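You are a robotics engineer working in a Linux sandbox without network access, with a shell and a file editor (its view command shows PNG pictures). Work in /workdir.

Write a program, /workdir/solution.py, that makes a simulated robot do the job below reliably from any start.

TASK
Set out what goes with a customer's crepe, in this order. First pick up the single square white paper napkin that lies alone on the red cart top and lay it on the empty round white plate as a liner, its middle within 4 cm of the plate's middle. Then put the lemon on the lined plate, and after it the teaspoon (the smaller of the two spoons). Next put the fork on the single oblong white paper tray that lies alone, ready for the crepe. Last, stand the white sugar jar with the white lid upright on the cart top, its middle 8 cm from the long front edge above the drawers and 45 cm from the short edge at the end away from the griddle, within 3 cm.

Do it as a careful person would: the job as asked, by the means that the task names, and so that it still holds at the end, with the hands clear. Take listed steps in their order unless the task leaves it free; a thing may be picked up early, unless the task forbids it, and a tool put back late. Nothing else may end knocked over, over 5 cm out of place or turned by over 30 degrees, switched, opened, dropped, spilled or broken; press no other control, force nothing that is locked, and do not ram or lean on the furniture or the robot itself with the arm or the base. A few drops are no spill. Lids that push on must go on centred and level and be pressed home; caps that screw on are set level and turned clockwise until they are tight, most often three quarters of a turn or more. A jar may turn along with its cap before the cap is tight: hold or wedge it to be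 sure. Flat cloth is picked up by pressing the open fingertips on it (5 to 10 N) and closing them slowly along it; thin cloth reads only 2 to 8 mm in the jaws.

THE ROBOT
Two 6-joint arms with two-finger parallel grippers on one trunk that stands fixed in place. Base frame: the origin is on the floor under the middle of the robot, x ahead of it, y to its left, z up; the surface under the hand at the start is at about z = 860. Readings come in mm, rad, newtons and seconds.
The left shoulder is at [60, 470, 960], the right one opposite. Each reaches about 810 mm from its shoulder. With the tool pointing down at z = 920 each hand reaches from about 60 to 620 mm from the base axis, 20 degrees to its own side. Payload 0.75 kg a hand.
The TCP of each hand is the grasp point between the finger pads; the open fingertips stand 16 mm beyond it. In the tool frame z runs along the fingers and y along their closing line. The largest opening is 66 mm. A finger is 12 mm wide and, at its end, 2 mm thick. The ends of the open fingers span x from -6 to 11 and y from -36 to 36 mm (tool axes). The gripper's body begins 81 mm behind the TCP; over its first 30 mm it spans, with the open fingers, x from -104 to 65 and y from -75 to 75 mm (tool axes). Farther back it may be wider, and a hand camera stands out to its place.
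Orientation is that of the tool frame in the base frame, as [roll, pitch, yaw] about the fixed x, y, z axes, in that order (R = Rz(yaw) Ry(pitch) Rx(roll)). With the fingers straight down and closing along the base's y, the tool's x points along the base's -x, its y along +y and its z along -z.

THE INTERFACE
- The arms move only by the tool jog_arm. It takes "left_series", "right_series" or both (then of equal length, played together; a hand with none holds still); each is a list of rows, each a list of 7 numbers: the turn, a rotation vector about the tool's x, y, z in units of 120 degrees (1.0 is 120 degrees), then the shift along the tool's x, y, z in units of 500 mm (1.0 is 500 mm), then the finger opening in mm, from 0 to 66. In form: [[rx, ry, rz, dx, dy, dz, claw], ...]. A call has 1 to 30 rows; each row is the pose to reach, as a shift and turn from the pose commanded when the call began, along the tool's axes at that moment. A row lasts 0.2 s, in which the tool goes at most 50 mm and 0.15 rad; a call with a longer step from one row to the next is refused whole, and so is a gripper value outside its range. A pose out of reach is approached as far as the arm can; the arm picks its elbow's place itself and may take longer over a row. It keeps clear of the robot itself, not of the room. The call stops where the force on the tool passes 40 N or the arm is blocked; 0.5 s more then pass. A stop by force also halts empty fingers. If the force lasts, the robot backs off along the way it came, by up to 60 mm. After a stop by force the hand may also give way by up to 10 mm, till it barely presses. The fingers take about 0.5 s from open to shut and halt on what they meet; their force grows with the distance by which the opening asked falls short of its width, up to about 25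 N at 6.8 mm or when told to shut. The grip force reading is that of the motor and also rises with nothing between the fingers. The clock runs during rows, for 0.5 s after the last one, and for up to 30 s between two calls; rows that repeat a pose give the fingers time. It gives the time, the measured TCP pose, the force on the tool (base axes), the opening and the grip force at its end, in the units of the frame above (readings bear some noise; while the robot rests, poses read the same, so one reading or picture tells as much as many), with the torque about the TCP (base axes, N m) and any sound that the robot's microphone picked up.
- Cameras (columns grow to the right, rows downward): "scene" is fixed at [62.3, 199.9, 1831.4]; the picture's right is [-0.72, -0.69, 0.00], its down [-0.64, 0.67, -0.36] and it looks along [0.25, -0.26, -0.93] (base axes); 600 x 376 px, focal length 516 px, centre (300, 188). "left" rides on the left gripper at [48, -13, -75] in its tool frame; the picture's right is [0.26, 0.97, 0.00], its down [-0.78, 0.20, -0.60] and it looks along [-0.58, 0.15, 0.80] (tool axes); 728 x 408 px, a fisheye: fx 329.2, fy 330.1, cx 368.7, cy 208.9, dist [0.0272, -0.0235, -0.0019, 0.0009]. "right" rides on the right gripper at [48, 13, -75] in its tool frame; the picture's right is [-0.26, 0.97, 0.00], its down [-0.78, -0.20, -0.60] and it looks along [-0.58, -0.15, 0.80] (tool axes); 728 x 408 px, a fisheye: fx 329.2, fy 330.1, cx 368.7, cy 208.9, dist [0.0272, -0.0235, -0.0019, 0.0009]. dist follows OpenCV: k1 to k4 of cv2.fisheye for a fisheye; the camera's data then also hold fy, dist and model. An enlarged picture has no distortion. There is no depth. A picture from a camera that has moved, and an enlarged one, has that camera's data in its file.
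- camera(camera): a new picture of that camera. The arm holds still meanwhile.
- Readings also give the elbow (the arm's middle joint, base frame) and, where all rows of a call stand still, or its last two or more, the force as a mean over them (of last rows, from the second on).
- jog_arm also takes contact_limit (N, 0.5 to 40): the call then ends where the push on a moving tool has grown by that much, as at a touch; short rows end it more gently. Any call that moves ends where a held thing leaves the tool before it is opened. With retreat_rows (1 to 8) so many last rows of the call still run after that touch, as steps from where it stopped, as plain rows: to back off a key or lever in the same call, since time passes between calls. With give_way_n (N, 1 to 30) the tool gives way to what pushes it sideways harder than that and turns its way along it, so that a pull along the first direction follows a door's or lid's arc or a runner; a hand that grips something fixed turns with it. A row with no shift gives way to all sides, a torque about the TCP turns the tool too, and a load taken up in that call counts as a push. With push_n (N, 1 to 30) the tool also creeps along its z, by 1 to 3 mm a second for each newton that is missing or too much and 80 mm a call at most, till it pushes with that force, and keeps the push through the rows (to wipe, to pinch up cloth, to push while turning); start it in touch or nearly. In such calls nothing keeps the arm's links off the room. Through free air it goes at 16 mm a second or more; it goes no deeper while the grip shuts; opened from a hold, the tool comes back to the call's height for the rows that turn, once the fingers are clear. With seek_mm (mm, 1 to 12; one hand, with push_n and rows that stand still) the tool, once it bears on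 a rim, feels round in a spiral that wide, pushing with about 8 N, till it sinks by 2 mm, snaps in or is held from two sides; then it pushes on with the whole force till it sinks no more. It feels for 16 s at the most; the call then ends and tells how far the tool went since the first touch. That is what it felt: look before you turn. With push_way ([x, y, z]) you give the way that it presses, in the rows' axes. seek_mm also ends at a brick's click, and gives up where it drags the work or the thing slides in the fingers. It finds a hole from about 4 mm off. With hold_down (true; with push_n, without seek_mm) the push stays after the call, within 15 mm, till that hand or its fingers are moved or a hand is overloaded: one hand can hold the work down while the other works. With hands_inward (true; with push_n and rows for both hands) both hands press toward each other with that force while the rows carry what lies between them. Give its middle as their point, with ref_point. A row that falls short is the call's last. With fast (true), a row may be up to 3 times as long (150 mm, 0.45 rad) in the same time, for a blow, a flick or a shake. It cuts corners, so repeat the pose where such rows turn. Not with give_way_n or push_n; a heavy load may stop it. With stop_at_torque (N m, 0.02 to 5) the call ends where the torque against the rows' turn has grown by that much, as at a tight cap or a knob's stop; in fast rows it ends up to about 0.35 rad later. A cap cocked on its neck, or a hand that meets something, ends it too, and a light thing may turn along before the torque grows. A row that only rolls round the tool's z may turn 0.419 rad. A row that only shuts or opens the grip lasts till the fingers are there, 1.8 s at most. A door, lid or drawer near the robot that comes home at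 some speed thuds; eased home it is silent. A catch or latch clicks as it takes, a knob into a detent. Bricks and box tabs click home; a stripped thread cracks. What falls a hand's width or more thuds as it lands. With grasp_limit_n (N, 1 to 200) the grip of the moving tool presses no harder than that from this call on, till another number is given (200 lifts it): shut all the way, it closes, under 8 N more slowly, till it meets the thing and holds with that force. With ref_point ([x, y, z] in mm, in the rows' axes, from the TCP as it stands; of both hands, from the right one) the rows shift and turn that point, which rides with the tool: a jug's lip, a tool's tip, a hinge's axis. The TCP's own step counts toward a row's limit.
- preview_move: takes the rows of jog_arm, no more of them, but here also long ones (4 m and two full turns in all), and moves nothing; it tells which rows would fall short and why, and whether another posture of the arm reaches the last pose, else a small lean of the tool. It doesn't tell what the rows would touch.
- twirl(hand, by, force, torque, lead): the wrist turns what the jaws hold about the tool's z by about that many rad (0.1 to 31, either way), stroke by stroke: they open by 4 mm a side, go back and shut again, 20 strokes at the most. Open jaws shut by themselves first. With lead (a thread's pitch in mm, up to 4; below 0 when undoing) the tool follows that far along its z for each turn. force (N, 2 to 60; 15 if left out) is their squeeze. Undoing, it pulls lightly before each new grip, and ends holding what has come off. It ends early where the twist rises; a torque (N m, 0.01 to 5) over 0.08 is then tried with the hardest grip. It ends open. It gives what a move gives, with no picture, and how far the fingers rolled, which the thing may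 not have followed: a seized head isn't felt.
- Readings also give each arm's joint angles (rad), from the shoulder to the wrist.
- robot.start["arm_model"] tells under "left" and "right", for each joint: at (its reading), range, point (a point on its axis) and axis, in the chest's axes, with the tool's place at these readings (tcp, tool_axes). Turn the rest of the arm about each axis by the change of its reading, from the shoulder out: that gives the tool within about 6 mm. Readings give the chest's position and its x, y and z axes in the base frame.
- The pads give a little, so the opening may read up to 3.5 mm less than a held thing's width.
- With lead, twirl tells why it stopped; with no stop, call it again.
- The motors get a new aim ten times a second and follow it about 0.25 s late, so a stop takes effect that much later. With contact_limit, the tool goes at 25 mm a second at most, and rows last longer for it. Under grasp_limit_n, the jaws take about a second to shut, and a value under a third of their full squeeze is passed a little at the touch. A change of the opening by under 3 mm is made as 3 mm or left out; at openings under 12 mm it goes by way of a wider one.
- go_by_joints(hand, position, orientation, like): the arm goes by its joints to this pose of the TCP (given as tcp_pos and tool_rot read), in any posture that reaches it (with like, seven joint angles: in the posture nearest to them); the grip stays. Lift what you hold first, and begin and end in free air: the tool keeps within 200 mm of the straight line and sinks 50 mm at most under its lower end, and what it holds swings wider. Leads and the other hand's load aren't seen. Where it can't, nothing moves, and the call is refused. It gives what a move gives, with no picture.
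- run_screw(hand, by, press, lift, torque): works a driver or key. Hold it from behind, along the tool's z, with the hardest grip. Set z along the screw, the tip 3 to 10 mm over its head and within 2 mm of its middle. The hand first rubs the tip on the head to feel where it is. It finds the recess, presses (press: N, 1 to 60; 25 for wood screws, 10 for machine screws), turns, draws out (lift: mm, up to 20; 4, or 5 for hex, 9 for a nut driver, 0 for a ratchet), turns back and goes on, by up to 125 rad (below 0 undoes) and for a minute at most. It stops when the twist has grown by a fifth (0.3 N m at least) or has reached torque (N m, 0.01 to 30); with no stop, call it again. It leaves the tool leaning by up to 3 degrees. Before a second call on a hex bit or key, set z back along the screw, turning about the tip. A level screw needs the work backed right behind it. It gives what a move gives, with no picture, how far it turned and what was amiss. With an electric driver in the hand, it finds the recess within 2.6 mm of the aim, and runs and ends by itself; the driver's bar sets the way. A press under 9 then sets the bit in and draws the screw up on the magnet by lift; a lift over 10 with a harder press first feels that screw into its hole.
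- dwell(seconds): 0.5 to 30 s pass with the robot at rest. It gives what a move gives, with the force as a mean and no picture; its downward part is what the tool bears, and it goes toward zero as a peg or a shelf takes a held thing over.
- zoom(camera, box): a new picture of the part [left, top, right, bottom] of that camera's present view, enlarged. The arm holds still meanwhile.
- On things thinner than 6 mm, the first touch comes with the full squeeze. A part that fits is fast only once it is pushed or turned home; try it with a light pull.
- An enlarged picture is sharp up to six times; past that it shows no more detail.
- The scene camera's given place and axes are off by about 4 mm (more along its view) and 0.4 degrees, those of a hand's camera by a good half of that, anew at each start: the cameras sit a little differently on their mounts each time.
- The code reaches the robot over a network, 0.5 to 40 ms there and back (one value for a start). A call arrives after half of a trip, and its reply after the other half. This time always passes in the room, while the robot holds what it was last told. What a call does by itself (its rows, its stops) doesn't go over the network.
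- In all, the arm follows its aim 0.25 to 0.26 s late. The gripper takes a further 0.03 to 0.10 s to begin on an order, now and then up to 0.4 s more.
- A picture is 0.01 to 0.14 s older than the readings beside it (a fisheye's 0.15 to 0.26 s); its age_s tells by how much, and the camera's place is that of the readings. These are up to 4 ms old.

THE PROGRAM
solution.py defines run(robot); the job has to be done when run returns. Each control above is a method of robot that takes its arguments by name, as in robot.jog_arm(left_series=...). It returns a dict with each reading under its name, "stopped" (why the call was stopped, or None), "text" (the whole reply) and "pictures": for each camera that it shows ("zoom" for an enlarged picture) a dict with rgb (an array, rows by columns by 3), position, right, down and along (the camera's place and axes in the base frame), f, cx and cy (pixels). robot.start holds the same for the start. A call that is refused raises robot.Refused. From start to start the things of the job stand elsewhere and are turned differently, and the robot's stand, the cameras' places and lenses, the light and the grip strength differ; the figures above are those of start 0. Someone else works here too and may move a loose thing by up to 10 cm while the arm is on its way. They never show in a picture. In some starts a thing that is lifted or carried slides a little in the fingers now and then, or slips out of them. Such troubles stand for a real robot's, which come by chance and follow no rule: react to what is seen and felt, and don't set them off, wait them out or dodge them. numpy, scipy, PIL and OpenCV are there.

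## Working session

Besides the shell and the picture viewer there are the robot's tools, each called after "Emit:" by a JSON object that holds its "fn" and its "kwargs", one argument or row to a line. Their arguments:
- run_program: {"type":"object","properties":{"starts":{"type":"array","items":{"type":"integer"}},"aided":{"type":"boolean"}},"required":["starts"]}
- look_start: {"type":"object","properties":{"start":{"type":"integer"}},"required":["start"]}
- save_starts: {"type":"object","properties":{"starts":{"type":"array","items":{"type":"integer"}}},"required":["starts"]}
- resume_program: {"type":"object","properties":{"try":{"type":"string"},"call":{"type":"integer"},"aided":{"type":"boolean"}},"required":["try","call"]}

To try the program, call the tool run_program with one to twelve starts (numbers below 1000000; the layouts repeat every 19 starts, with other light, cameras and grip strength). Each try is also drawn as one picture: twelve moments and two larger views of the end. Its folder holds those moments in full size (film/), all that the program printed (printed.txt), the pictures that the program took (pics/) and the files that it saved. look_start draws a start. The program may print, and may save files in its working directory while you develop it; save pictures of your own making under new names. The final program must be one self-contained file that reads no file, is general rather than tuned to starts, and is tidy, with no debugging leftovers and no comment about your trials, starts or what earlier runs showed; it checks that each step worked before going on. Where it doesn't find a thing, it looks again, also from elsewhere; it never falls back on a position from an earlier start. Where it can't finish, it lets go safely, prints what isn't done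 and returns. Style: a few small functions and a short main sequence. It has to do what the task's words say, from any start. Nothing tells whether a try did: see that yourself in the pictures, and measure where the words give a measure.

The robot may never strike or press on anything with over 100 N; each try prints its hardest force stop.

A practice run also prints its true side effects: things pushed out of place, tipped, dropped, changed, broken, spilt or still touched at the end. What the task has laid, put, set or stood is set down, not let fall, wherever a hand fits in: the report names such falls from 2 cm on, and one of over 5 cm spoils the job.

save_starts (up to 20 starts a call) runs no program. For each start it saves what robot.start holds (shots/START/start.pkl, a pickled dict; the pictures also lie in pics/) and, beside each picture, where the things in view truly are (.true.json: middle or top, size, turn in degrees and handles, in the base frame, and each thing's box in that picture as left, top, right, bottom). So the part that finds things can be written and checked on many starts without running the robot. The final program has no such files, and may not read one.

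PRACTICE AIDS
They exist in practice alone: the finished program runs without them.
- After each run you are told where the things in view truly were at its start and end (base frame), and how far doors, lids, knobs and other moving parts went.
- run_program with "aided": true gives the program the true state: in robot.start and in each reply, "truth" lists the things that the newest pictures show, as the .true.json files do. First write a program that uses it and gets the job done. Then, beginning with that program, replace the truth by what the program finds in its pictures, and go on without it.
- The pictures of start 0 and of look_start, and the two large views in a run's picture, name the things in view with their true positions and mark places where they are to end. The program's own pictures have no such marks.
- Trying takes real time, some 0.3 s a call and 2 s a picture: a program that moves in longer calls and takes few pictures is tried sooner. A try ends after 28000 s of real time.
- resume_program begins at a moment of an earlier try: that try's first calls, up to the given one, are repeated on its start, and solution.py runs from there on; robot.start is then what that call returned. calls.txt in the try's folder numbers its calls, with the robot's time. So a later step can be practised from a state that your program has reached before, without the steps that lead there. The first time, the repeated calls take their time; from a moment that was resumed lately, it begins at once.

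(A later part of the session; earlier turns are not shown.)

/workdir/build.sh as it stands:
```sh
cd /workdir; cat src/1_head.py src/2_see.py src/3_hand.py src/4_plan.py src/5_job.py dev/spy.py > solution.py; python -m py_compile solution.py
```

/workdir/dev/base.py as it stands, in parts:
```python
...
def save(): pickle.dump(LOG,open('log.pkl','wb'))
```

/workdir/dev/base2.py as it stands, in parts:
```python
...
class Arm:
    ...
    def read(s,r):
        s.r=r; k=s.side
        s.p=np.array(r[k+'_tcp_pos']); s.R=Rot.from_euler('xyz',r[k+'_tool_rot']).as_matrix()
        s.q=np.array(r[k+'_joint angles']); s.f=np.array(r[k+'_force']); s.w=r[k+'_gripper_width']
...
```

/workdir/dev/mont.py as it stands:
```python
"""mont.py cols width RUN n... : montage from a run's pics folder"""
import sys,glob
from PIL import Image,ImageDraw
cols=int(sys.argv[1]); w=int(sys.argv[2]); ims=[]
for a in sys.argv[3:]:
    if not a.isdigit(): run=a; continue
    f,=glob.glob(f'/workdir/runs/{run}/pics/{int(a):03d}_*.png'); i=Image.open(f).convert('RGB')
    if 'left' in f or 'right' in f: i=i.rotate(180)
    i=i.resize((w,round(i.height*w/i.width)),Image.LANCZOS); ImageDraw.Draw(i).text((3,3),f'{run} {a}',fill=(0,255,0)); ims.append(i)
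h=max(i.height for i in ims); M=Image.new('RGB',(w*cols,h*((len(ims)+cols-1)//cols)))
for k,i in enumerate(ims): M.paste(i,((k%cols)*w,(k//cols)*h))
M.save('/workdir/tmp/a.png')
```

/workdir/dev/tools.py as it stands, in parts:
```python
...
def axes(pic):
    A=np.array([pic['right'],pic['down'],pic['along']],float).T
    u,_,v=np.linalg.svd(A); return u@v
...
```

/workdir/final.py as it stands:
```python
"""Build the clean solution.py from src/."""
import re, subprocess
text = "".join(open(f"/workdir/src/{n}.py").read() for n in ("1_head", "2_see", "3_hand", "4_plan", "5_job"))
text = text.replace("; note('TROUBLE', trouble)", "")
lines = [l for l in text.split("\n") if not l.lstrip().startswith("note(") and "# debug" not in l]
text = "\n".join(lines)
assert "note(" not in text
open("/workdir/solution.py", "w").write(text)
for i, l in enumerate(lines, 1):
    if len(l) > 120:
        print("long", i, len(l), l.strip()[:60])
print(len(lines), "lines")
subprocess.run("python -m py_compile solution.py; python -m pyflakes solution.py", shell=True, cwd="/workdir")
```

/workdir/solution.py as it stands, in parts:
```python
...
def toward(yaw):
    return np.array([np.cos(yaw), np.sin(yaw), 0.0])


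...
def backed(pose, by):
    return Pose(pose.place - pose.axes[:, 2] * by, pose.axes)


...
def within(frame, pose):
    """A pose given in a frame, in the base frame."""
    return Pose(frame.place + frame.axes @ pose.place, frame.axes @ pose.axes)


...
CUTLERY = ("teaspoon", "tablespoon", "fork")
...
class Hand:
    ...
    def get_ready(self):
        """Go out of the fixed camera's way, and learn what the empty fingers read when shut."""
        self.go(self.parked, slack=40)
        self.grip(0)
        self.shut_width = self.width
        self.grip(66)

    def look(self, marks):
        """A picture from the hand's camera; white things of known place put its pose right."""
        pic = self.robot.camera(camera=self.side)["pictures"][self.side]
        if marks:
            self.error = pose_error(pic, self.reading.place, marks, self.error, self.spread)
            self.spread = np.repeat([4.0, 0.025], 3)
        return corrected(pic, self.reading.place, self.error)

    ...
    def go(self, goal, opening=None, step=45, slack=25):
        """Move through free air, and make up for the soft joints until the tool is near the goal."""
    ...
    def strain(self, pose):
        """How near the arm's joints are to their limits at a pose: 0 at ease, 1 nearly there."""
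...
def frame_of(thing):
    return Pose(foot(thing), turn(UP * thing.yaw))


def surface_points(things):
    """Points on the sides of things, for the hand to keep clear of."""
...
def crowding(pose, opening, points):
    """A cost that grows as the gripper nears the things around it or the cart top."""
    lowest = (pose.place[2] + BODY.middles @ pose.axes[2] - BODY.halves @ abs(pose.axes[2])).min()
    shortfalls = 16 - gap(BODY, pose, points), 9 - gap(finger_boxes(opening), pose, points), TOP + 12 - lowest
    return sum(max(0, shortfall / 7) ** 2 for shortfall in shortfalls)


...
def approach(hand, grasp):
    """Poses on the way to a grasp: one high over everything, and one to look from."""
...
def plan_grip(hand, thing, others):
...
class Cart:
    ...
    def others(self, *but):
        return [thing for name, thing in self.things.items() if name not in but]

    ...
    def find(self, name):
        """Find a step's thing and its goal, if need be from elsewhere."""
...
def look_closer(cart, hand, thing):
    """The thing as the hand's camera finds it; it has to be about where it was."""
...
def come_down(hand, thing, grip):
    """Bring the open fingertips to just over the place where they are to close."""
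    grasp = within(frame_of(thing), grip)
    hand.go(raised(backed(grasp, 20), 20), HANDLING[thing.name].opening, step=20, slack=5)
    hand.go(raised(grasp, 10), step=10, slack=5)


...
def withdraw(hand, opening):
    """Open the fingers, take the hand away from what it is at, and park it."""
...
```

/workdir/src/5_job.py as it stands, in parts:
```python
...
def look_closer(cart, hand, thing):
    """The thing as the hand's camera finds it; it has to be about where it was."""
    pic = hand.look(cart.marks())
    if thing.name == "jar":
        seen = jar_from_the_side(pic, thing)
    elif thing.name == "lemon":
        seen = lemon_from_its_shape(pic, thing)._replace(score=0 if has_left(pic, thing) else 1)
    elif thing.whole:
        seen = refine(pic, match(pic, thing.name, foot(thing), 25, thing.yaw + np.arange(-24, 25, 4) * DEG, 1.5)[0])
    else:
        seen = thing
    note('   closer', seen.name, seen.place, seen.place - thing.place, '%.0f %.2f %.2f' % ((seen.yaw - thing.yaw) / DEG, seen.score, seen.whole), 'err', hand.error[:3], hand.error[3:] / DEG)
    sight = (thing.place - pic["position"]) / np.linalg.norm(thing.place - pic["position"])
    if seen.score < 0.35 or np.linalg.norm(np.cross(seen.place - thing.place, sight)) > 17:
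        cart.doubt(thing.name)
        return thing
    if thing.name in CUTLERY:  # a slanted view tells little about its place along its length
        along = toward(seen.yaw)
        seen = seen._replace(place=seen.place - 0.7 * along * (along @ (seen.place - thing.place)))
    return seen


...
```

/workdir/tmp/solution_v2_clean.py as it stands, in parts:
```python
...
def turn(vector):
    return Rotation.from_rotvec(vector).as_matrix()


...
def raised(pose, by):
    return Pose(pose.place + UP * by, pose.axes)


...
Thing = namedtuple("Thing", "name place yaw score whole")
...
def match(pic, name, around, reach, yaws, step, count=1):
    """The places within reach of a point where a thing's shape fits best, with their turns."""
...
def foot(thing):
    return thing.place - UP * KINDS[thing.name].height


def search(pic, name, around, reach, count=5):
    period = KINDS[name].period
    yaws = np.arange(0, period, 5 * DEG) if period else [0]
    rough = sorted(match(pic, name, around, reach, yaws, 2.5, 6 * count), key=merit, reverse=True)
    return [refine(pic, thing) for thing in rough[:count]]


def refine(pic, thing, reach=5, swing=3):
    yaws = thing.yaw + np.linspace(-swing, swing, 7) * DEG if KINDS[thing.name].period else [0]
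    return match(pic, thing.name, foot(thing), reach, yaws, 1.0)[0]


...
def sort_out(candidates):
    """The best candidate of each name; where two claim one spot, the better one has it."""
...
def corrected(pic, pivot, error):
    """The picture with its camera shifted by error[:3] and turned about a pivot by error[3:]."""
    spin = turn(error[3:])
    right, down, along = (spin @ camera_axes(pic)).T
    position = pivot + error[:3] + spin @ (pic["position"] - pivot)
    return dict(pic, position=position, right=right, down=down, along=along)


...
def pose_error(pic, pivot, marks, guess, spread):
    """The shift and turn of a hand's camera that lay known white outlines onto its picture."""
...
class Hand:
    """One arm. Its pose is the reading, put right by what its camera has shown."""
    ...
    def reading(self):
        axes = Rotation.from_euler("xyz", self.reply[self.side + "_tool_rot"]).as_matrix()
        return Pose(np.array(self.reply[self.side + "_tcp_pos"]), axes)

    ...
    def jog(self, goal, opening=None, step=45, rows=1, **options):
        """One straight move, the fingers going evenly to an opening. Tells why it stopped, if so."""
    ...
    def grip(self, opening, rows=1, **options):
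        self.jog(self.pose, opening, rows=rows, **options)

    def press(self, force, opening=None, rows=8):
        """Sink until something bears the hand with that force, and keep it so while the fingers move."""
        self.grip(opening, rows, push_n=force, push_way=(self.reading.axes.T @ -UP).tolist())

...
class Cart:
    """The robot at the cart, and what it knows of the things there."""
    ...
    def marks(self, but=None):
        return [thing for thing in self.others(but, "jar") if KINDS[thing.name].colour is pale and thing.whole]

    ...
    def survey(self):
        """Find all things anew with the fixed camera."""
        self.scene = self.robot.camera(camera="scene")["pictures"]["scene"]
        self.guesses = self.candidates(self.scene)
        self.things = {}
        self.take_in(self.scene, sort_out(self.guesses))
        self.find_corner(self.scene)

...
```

View /workdir/tmp/a.png

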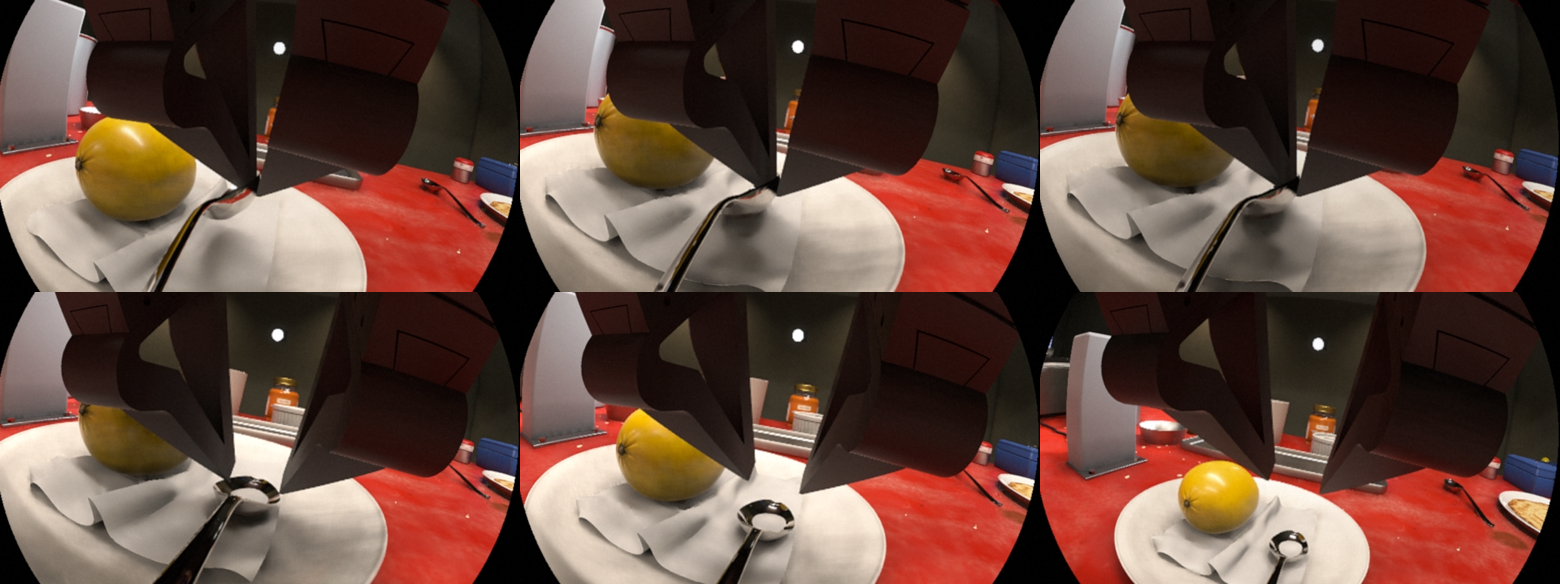

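```bash
cd /workdir && python dev/mont.py 3 520 033_start2005 77 79 82 85 97 101
```

```text
(no output)
```

View /workdir/tmp/a.png

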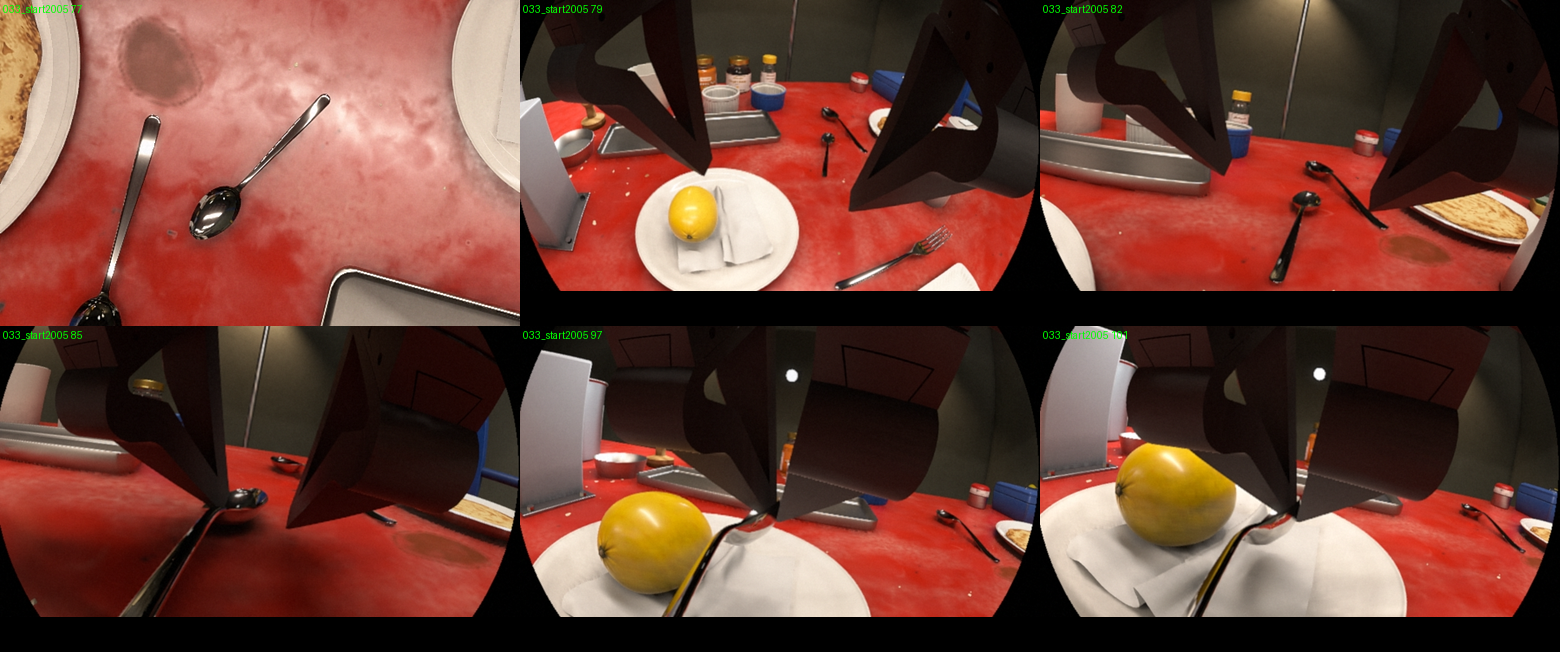

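```bash
cd /workdir && cat tmp/solution_v2_clean.py > solution.py && cat >> solution.py <<'EOF'


def run(robot):
    hand = Hand(robot, "left"); hand.opening = 28
    def snap(tag):
        robot.camera(camera="left")
        print(tag, np.round(hand.reading.place, 1), np.round(hand.reading.axes[:, 2], 2), hand.width, hand.reply["left_force"], hand.reply["stopped"])
    snap("start")
    hand.press(5); snap("pressed")
    hand.grip(14); snap("14")
    hand.press(5); snap("pressed")
    hand.grip(0); snap("shut")
    hand.jog(raised(hand.pose, 30), step=12); snap("lift")
EOF
```

```text
(no output)
```

Emit:
{"fn": "resume_program", "kwargs": {
  "try": "033_start2005",
  "call": 69
}}

```text
start 2005: the program ran to its end; ended at 129 s after 11 calls; force stops 0; side effects: teaspoon tipped; teaspoon is still touched; picture: runs/037_start2005/film.png
truly, at the start (base frame, mm): paper napkin middle [290.0, 230.0, 860.0], its own corners [[227.0, 288.0, 860.0], [232.0, 167.0, 860.0], [353.0, 172.0, 860.0], [348.0, 293.0, 860.0]], 100% lying open; side plate middle [480.0, 210.0, 870.0], turned -90.0 degrees; lemon middle [443.0, -58.0, 888.0], turned 165.0 degrees; teaspoon middle [608.0, -5.0, 867.0], turned -30.0 degrees; fork middle [370.0, 0.0, 871.0], turned -90.0 degrees; paper tray middle [270.0, 0.0, 864.0], turned 0.0 degrees; sugar jar middle [450.0, -150.0, 928.0], turned -90.0 degrees; cart front strip top [320.0, 490.0, 860.0], turned -90.0 degrees; white sugar lid middle [450.0, -150.0, 994.0], turned -90.0 degrees; crepe griddle plug middle [510.0, 493.0, 978.0], turned 180.0 degrees; steel ladle tray middle [715.0, 247.0, 868.0], turned -89.0 degrees
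truly, at the end (base frame, mm): paper napkin middle [481.0, 205.0, 870.0], its own corners [[422.0, 254.0, 866.0], [427.0, 153.0, 872.0], [544.0, 158.0, 874.0], [533.0, 259.0, 866.0]], 88% lying open; side plate middle [480.0, 210.0, 870.0], turned -90.0 degrees; lemon middle [487.0, 234.0, 895.0], turned 173.0 degrees; teaspoon middle [562.0, 31.0, 871.0], turned -29.0 degrees; fork middle [370.0, 0.0, 871.0], turned -90.0 degrees; paper tray middle [270.0, 0.0, 864.0], turned 0.0 degrees; sugar jar middle [450.0, -150.0, 928.0], turned -90.0 degrees; cart front strip top [320.0, 490.0, 860.0], turned -90.0 degrees; spoon middle [690.0, -90.0, 869.0], turned 2.0 degrees; white sugar lid middle [450.0, -150.0, 994.0], turned -90.0 degrees; ramekin middle [840.0, 50.0, 883.0], turned -90.0 degrees; steel ladle tray middle [715.0, 247.0, 868.0], turned -89.0 degrees; ramekin middle [830.0, 170.0, 883.0], turned -90.0 degrees; crepe middle [620.0, -300.0, 866.0], its own corners [[534.0, -214.0, 866.0], [533.0, -387.0, 866.0], [707.0, -387.0, 866.0], [695.0, -199.0, 866.0]], 100% lying open; crepe platter middle [620.0, -300.0, 869.0], turned -90.0 degrees; cart locker drawer middle [451.0, -228.0, 737.0], slid to 0.0 (shut 0.0, open 475.0)
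truly, parts that move: cart locker drawer slides from 0 (shut) to 475 (open) mm: 0 at the start, 0 to 0 on the way, 0 at the end
start [592.4   8.2 882.6] [ 0.62 -0.35 -0.7 ] 28.1 [-19.4, 18.2, 2.7] None
pressed [596.6   5.9 880.8] [ 0.64 -0.36 -0.68] 28.2 [0.8, 0.7, 9.6] None
14 [596.8   5.5 881.3] [ 0.64 -0.36 -0.68] 15.1 [-7.5, 7.3, 9.4] None
pressed [597.    5.6 881.4] [ 0.64 -0.36 -0.68] 15.0 [-11.7, 11.1, 8.3] None
shut [598.8   4.1 889.3] [ 0.65 -0.37 -0.67] 2.6 [-2.9, 2.7, 12.6] None
lift [594.9   7.5 890.3] [ 0.62 -0.35 -0.7 ] 2.5 [-11.9, 12.6, -0.8] None
```

```bash
cd /workdir && cat > dev/last.py <<'EOF'
"""last.py RUN n : the last n hand pictures of a run"""
import glob,sys
from PIL import Image
n=int(sys.argv[2])
fs=sorted(glob.glob(f'/workdir/runs/{sys.argv[1]}/pics/*_left.png'))[-n:]
M=Image.new('RGB',(3*520,((n+2)//3)*292))
for k,f in enumerate(fs):
    M.paste(Image.open(f).convert('RGB').rotate(180).resize((520,292)),((k%3)*520,(k//3)*292))
M.save('/workdir/tmp/a.png')
EOF
python dev/last.py 037_start2005 6
```

```text
(no output)
```

View /workdir/tmp/a.png

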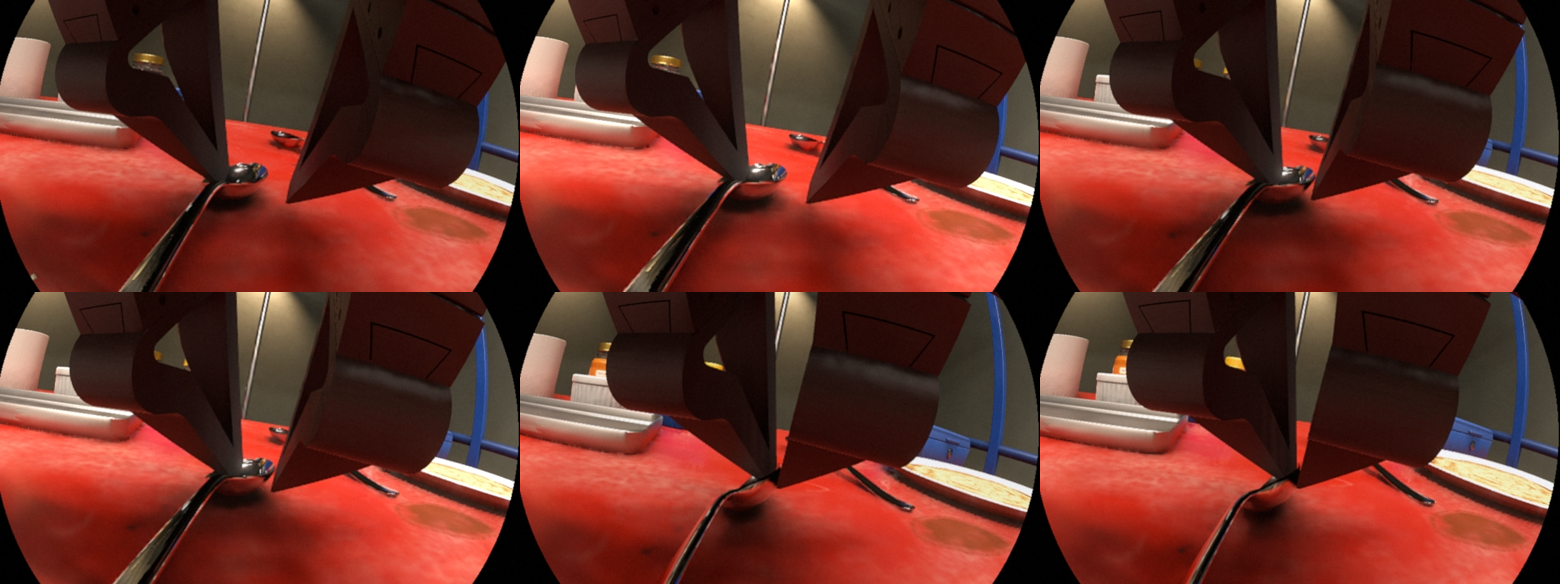

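```bash
cd /workdir && python final.py >/dev/null 2>&1; cat dev/spy.py; ls dev; ls runs | sed 's/_.*//' | uniq -c | tr '\n' ' '; nproc; ls runs/029*/ | head -20
```

```text
# ---- development only: log every call ----
import pickle as _pk, traceback as _tb, time as _tm
_LOG=[]; _OUT=open('trace.txt','w')
np.set_printoptions(precision=1,suppress=True,linewidth=200)
def note(*a): print(*a,file=_OUT,flush=True)
class _Spy:
    def __init__(s,robot): s._r=robot; s.start=robot.start; s.Refused=robot.Refused; s.n=0
    def __getattr__(s,name):
        def call(**kw):
            r=getattr(s._r,name)(**kw); s.n+=1; _LOG.append((name,kw,r))
            extra=[l[:230] for l in r['text'].split('\n') if not l.startswith(('time','left_','right_','chest','taken')) and 'allow a turn' not in l and 'f, cx' not in l]
            k=kw.get('hand') or ('left' if 'left_series' in kw else 'right' if 'right_series' in kw else None)
            opts={a:b for a,b in kw.items() if 'series' not in a and a not in('hand','like','orientation')}
            if k and k+'_tcp_pos' in r: note(s.n,'%.1f'%r['time'],k[0],name[:3],np.array(r[k+'_tcp_pos']),'F',np.array(r[k+'_force']),'w',r[k+'_gripper_width'],r[k+'_gripper_force'],'q',np.degrees(r[k+'_joint angles'])[[3,4,5,6]].round().astype(int),opts or '',extra or '')
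            else: note(s.n,name,opts,extra or '')
            return r
        return call
_run=run
def run(robot):
    try: _run(_Spy(robot))
    finally: _pk.dump((robot.start,_LOG),open('log.pkl','wb'))
__pycache__
base.py
base2.py
calls.sh
data.py
droop.py
e1.py
e2.py
e3.py
e4.py
e5.py
e6.py
fault.py
fault2.py
grasps.py
last.py
mont.py
moves.py
nap.py
naptest.py
naptest2.py
pics.py
roll.py
roll2.py
slips.py
smooth.py
spy.py
st.sh
sub.py
tools.py
tr.sh
truth.py
twist.py
      1 002       2 003       1 004       3 005       6 007       1 008       2 009       6 010       6 011       6 012       6 013       6 014       7 020       6 021       4 022       6 023      12 024       6 025       6 026       1 027       1 028       5 029      12 030       8 031       6 032      12 033       4 034       5 035       1 036       1 037 2
runs/029_start212/:
calls.txt
film
film.png
log.pkl
pics
printed.txt
solution.py
trace.txt

runs/029_start213/:
calls.txt
film
film.png
log.pkl
pics
printed.txt
solution.py
trace.txt
```

```bash
cd /workdir && cat dev/base2.py | head -30; cat > dev/along1.py <<'EOF'
import sys,json,time; sys.path.insert(0,'/workdir')
import numpy as np
from PIL import Image
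import importlib.util
sp=importlib.util.spec_from_file_location('S','/workdir/tmp/solution_v2_clean.py'); S=importlib.util.module_from_spec(sp); sp.loader.exec_module(S)
np.set_printoptions(precision=1,suppress=True)
def load(n):
    b='/workdir/runs/033_start2005/pics/'+n
    p=json.load(open(b+'.json')); p['rgb']=np.array(Image.open(b+'.png').convert('RGB'))
    for k in('position','right','down','along'): p[k]=np.array(p[k])
    return p
class R:
    start={}
    def camera(s,camera): return {'pictures':{'scene':load('074_scene')}}
c=S.Cart(R()); c.survey()
z=load('077_zoom'); t=S.sort_out([x for r in S.CUTLERY for x in S.search(z,r,S.foot(c.things['teaspoon']),70,2)]); t=[x for x in t if x.name=='teaspoon'][0]; print(t)
err,spread=np.zeros(6),np.repeat([10,.06],3)
for n in ('079_left','082_left','085_left'):
    p=load(n); piv=p['position']+90*p['along']
    err=S.pose_error(p,piv,c.marks(),err,spread); spread=np.repeat([4,.025],3); p=S.corrected(p,piv,err)
    for reach in (25,110):
        t0=time.time(); s=S.refine(p,S.match(p,'teaspoon',S.foot(t),reach,t.yaw+np.arange(-24,25,4)*S.DEG,1.5)[0])
        d=S.turn(-S.UP*t.yaw)@(s.place-t.place)
        sight=(t.place-p['position']); print(n,reach,d,'%.2f %.2f'%(s.score,s.whole),'%.0f'%((s.yaw-t.yaw)/S.DEG),'elev %.0f dist %.0f'%(np.degrees(np.arcsin(-sight[2]/np.linalg.norm(sight))),np.linalg.norm(sight)),'%.1fs'%(time.time()-t0))
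EOF
python dev/along1.py; grep -h "closer teaspoon" runs/029*/trace.txt | head -4; grep -h -B3 -A1 "closer teaspoon" runs/029_start212/trace.txt | cut -c1-200 | head
```

```text
import sys; sys.path.insert(0,'/workdir/dev')
from tools import *
def tool(yaw=0.,lean=0.,side=0.):
    return rotv([0,0,yaw])@rotv([0,-lean,0])@rotv([side,0,0])@np.diag([-1.,1,-1])
class Arm:
    def __init__(s,robot,side):
        s.robot,s.side=robot,side; s.read(robot.start); s.grip=66; s.cp,s.cR=s.p.copy(),s.R.copy(); s.dp=np.zeros(3); s.dR=np.eye(3)
    def read(s,r):
        s.r=r; k=s.side
        s.p=np.array(r[k+'_tcp_pos']); s.R=Rot.from_euler('xyz',r[k+'_tool_rot']).as_matrix()
        s.q=np.array(r[k+'_joint angles']); s.f=np.array(r[k+'_force']); s.w=r[k+'_gripper_width']
    def jog(s,p,R,grip=None,step=40.,turn=.12,hold=1,rows=1,**kw):
        g0=s.grip
        if grip is not None: s.grip=grip
        p=np.asarray(p,float)-s.dp; R=s.dR.T@R
        d=s.cR.T@(p-s.cp); w=rvec(s.cR.T@R)
        n=int(min(30-hold,max(rows,np.ceil(np.linalg.norm(d)/step),np.ceil(np.linalg.norm(w)/turn))))
        rr=[[*(w*min(i,n)/n/np.radians(120)),*(d*min(i,n)/n/500),g0+(s.grip-g0)*min(i,n)/n] for i in range(1,n+hold+1)]
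        r=s.robot.jog_arm(**{s.side+'_series':[[float(x) for x in row] for row in rr]},**kw)
        s.read(r); s.cp,s.cR=p,R
        note('     off',s.p-p,np.degrees(rvec(s.R@R.T)),'true',s.p+s.dp)
        if r['stopped']: s.cp=s.p.copy()
        return r
    def stay(s,grip=None,**kw): return s.jog(s.cp+s.dp,s.dR@s.cR,grip,**kw)
    def by(s,d,grip=None,**kw): return s.jog(s.cp+s.dp+d,s.dR@s.cR,grip,**kw)
    def look(s,T=None):
        pic=s.robot.camera(camera=s.side)['pictures'][s.side]
        if T:
            P,N,I=outlines(T); (pos,A),x,ok,rr,sd=fitpose(pic,P,N)
            s.dR=A@axes(pic).T; s.dp=pos+s.dR@(s.p-pic['position'])-s.p; note('   fit',s.dp,np.degrees(rvec(s.dR)),sd[:3])
Thing(name='teaspoon', place=array([607.5,  -1. , 868. ]), yaw=np.float64(5.759586531581287), score=np.float32(0.81158066), whole=0.9207878112792969)
079_left 25 [1.3 0.8 0. ] 0.76 0.38 -1 elev 32 dist 447 0.1s
079_left 110 [1.3 0.8 0. ] 0.76 0.38 -1 elev 32 dist 447 0.1s
082_left 25 [-8.6  1.9  0. ] 0.74 0.37 2 elev 29 dist 198 0.1s
082_left 110 [-8.6  1.9  0. ] 0.74 0.37 2 elev 29 dist 198 0.1s
085_left 25 [-14.5  14.1   0. ] 0.39 0.40 3 elev 17 dist 115 0.1s
085_left 110 [-16.1  14.9   0. ] 0.38 0.16 3 elev 17 dist 115 0.1s
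   closer teaspoon [604.   97.5 868. ] [2.  2.5 0. ] 0 0.82 0.93 err [4.6 4.8 1.4] [ 2.5 -0.9 -1.5]
   closer teaspoon [608.9  97.7 868. ] [6. 0. 0.] 1 0.71 0.93 err [4.6 4.8 1.4] [ 2.5 -0.9 -1.5]
   closer teaspoon [538.5  63.5 868. ] [-3. -2.  0.] 1 0.69 0.38 err [ 2.9 -5.4  4.2] [-4.2  1.9  2.8]
   closer teaspoon [537.   61.5 868. ] [-2.5 -4.   0. ] 0 0.41 0.21 err [ 3.3 -5.7  3.8] [-4.1  2.   3.2]
   high err [4.4 4.6 0.8] [ 2.1 -0.8 -1.4]
62 126.5 l jog [532.2 105.2 961.5] F [-13.5  14.2  -1.1] w 65.7 0.1 q [ 64 -17  59  42]  
63 camera {'camera': 'left'} 
   closer teaspoon [604.   97.5 868. ] [2.  2.5 0. ] 0 0.82 0.93 err [4.6 4.8 1.4] [ 2.5 -0.9 -1.5]
64 128.3 l jog [569.9  92.6 913.3] F [-16.1  13.5  -0.1] w 27.6 0.0 q [ 56 -17  55  41]  
65 129.2 l jog [572.9  96.  910. ] F [-16.1  12.2  -1.3] w 27.6 0.0 q [ 57 -17  54  40]  
66 130.6 l jog [579.   97.6 884.3] F [-13.5  10.7   2. ] w 27.6 0.0 q [ 57 -17  52  40]  
67 camera {'camera': 'left'} 
   closer teaspoon [608.9  97.7 868. ] [6. 0. 0.] 1 0.71 0.93 err [4.6 4.8 1.4] [ 2.5 -0.9 -1.5]
68 133.2 l jog [581.7  95.8 878.2] F [-4.4  0.5  8.3] w 28.1 1.0 q [ 57 -17  50  41] {'push_n': 5, 'push_way': [0.4881772468829075, 0.04675030741138927, 0.8714914712048336]} 
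```

```bash
cd /workdir && cat > dev/along2.py <<'EOF'
"""collect the low looks at cutlery from debug runs"""
import sys,re,glob,pickle,os; sys.path.insert(0,'/workdir')
import numpy as np, importlib.util
sp=importlib.util.spec_from_file_location('S','/workdir/tmp/solution_v2_clean.py'); S=importlib.util.module_from_spec(sp); sp.loader.exec_module(S)
out=[]
num=lambda s: np.array([float(x) for x in re.findall(r'-?\d+\.?\d*',s)])
for d in sorted(glob.glob('/workdir/runs/02[0-9]*')+glob.glob('/workdir/runs/03[12]*')):
    if not os.path.exists(d+'/log.pkl'): continue
    L=open(d+'/trace.txt').read().split('\n'); log=None; k=0; yaw=None
    for i,l in enumerate(L):
        if l.startswith('STEP'): k=0
        m=re.match(r"   closer (teaspoon|fork) (\[.*?\]) (\[.*?\]) (\S+) (\S+) (\S+) err (\[.*?\]) (\[.*?\])",l)
        if l.startswith('FOUND') and (y:=re.search(r"yaw=(?:np.float64\()?(-?[\d.e-]+)",l)): yaw=float(y.group(1))
        if not m: continue
        k+=1
        n=next(int(x.split()[0]) for x in L[i::-1] if re.match(r'\d+ camera',x))
        if k==1: yaw+=float(m.group(4))*S.DEG; continue
        log=log or pickle.load(open(d+'/log.pkl','rb'))[1]
        r=log[n-1][2]; pic=r['pictures']['left']
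        piv=np.array(r['left_tcp_pos']) if 'left_tcp_pos' in r else np.array(log[n-2][2]['left_tcp_pos'])
        err=np.r_[num(m.group(7)),num(m.group(8))*S.DEG]
        thing=S.Thing(m.group(1),num(m.group(2))-num(m.group(3)),yaw,1,1)
        out.append((d[14:],n,thing._asdict(),S.corrected(pic,piv,err),num(m.group(3)),float(m.group(5)),float(m.group(6)),any('TROUBLE' in x for x in L[i:i+2])))
pickle.dump(out,open('/workdir/tmp/low.pkl','wb')); print(len(out))
np.set_printoptions(precision=0,suppress=True)
for name in('teaspoon','fork'):
    o=[x for x in out if x[2]['name']==name and not x[7]]
    sc=np.array([x[5] for x in o]); dd=np.array([S.turn(-S.UP*x[2]['yaw'])@x[4] for x in o])
    print(name,len(o),'score pct',np.percentile(sc,[0,5,10,25,50])*100,'along',np.percentile(dd[:,0],[0,5,25,50,75,95,100]),'aside',np.percentile(dd[:,1],[0,5,50,95,100]))
print([(x[0],x[2]['name'],x[4],x[5]) for x in out if x[7]])
EOF
python dev/along2.py
```

```text
158
teaspoon 71 score pct [40. 43. 45. 52. 58.] along [-27. -10.  -3.   0.   7.  23.  28.] aside [-6. -2.  0.  2.  3.]
fork 69 score pct [27. 40. 45. 52. 54.] along [-28.   3.   5.   7.   9.  21.  26.] aside [-15.  -3.  -1.   1.   1.]
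[('021_start115', 'teaspoon', array([  8., -24.,   0.]), 0.26), ('021_start18', 'teaspoon', array([ 18., -22.,   0.]), 0.24), ('024_start202', 'fork', array([-22., -18.,   0.]), 0.38), ('024_start207', 'teaspoon', array([18., 23.,  0.]), 0.3), ('025_start214', 'fork', array([-26., -10.,   0.]), 0.21), ('025_start216', 'fork', array([-18., -22.,   0.]), 0.24), ('026_start213', 'fork', array([ 26., -12.,   0.]), 0.46), ('026_start213', 'fork', array([ 14., -26.,   0.]), 0.34), ('026_start218', 'teaspoon', array([ 0., 28.,  0.]), 0.38), ('026_start219', 'fork', array([-24., -14.,   0.]), 0.25), ('026_start220', 'teaspoon', array([ -8., -26.,   0.]), 0.32), ('029_start217', 'fork', array([-17., -20.,   0.]), 0.36), ('029_start218', 'teaspoon', array([12., 12.,  0.]), 0.26), ('031_start1000', 'teaspoon', array([26., 14.,  0.]), 0.25), ('031_start1003', 'fork', array([-18., -22.,   0.]), 0.41), ('031_start1005', 'teaspoon', array([22., 17.,  0.]), 0.26), ('031_start1006', 'teaspoon', array([ 16., -21.,   0.]), 0.25), ('031_start1006', 'fork', array([-19., -20.,   0.]), 0.37)]
```

```bash
cd /workdir && cat > dev/along3.py <<'EOF'

def run(robot):
    cart = Cart(robot); out = []
    for hand in cart.hands.values(): hand.get_ready()
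    cart.survey(); hand = cart.hands["left"]
    for name in CUTLERY[::2]:
        try:
            cart.survey(); cart.find(name)
            thing = cart.things[name]
            grip = plan_grip(hand, thing, cart.others(name))
            high, hover = approach(hand, within(frame_of(thing), grip))
            hand.go(high, 66); hand.look(cart.marks()); hand.go(hover, step=30, slack=8)
            thing = look_closer(cart, hand, thing)
            pts = surface_points(cart.others(name))
            for off in (0, -30, -55, -85, 30, 55, 85):
                fake = thing._replace(place=thing.place + off * toward(thing.yaw))
                g = within(frame_of(fake), grip)
                if hand.strain(g) > 1.1 or crowding(g, 28, pts) > 4: continue
                come_down(hand, fake, grip)
                pic = hand.look(cart.marks())
                tr = robot.dwell(seconds=0.5).get("truth") or pic.get("truth")
                out.append((off, fake._asdict(), {k: v for k, v in pic.items()}, tuple(grip), tr))
                hand.go(raised(backed(g, 20), 25), step=20, slack=15)
        except Trouble as t:
            print(t)
        withdraw(hand, 28)
    _pk.dump(out, open('along.pkl', 'wb'))
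EOF
sh build.sh && cat dev/along3.py >> solution.py; cat dev/truth.py | head -20
```

```text
"""truth.py RUN name [from to]: where the thing truly was at each picture (changes only)"""
import sys,pickle,numpy as np
st,L=pickle.load(open(f'/workdir/runs/{sys.argv[1]}/log.pkl','rb')); last=None
a,b=(int(sys.argv[3]),int(sys.argv[4])) if len(sys.argv)>3 else (0,9999)
for i,(n,k,r) in enumerate(L,1):
    if n in('camera','zoom') and a<=i<=b:
        for t in r.get('truth',[]):
            if t['name']==sys.argv[2]:
                v=(t.get('centre'),{k:v for k,v in t.items() if k in('turn','yaw','tilt','turn_deg','yaw_deg','open')})
                if v!=last: print(i,*v,end='; ')
                last=v
print()
```

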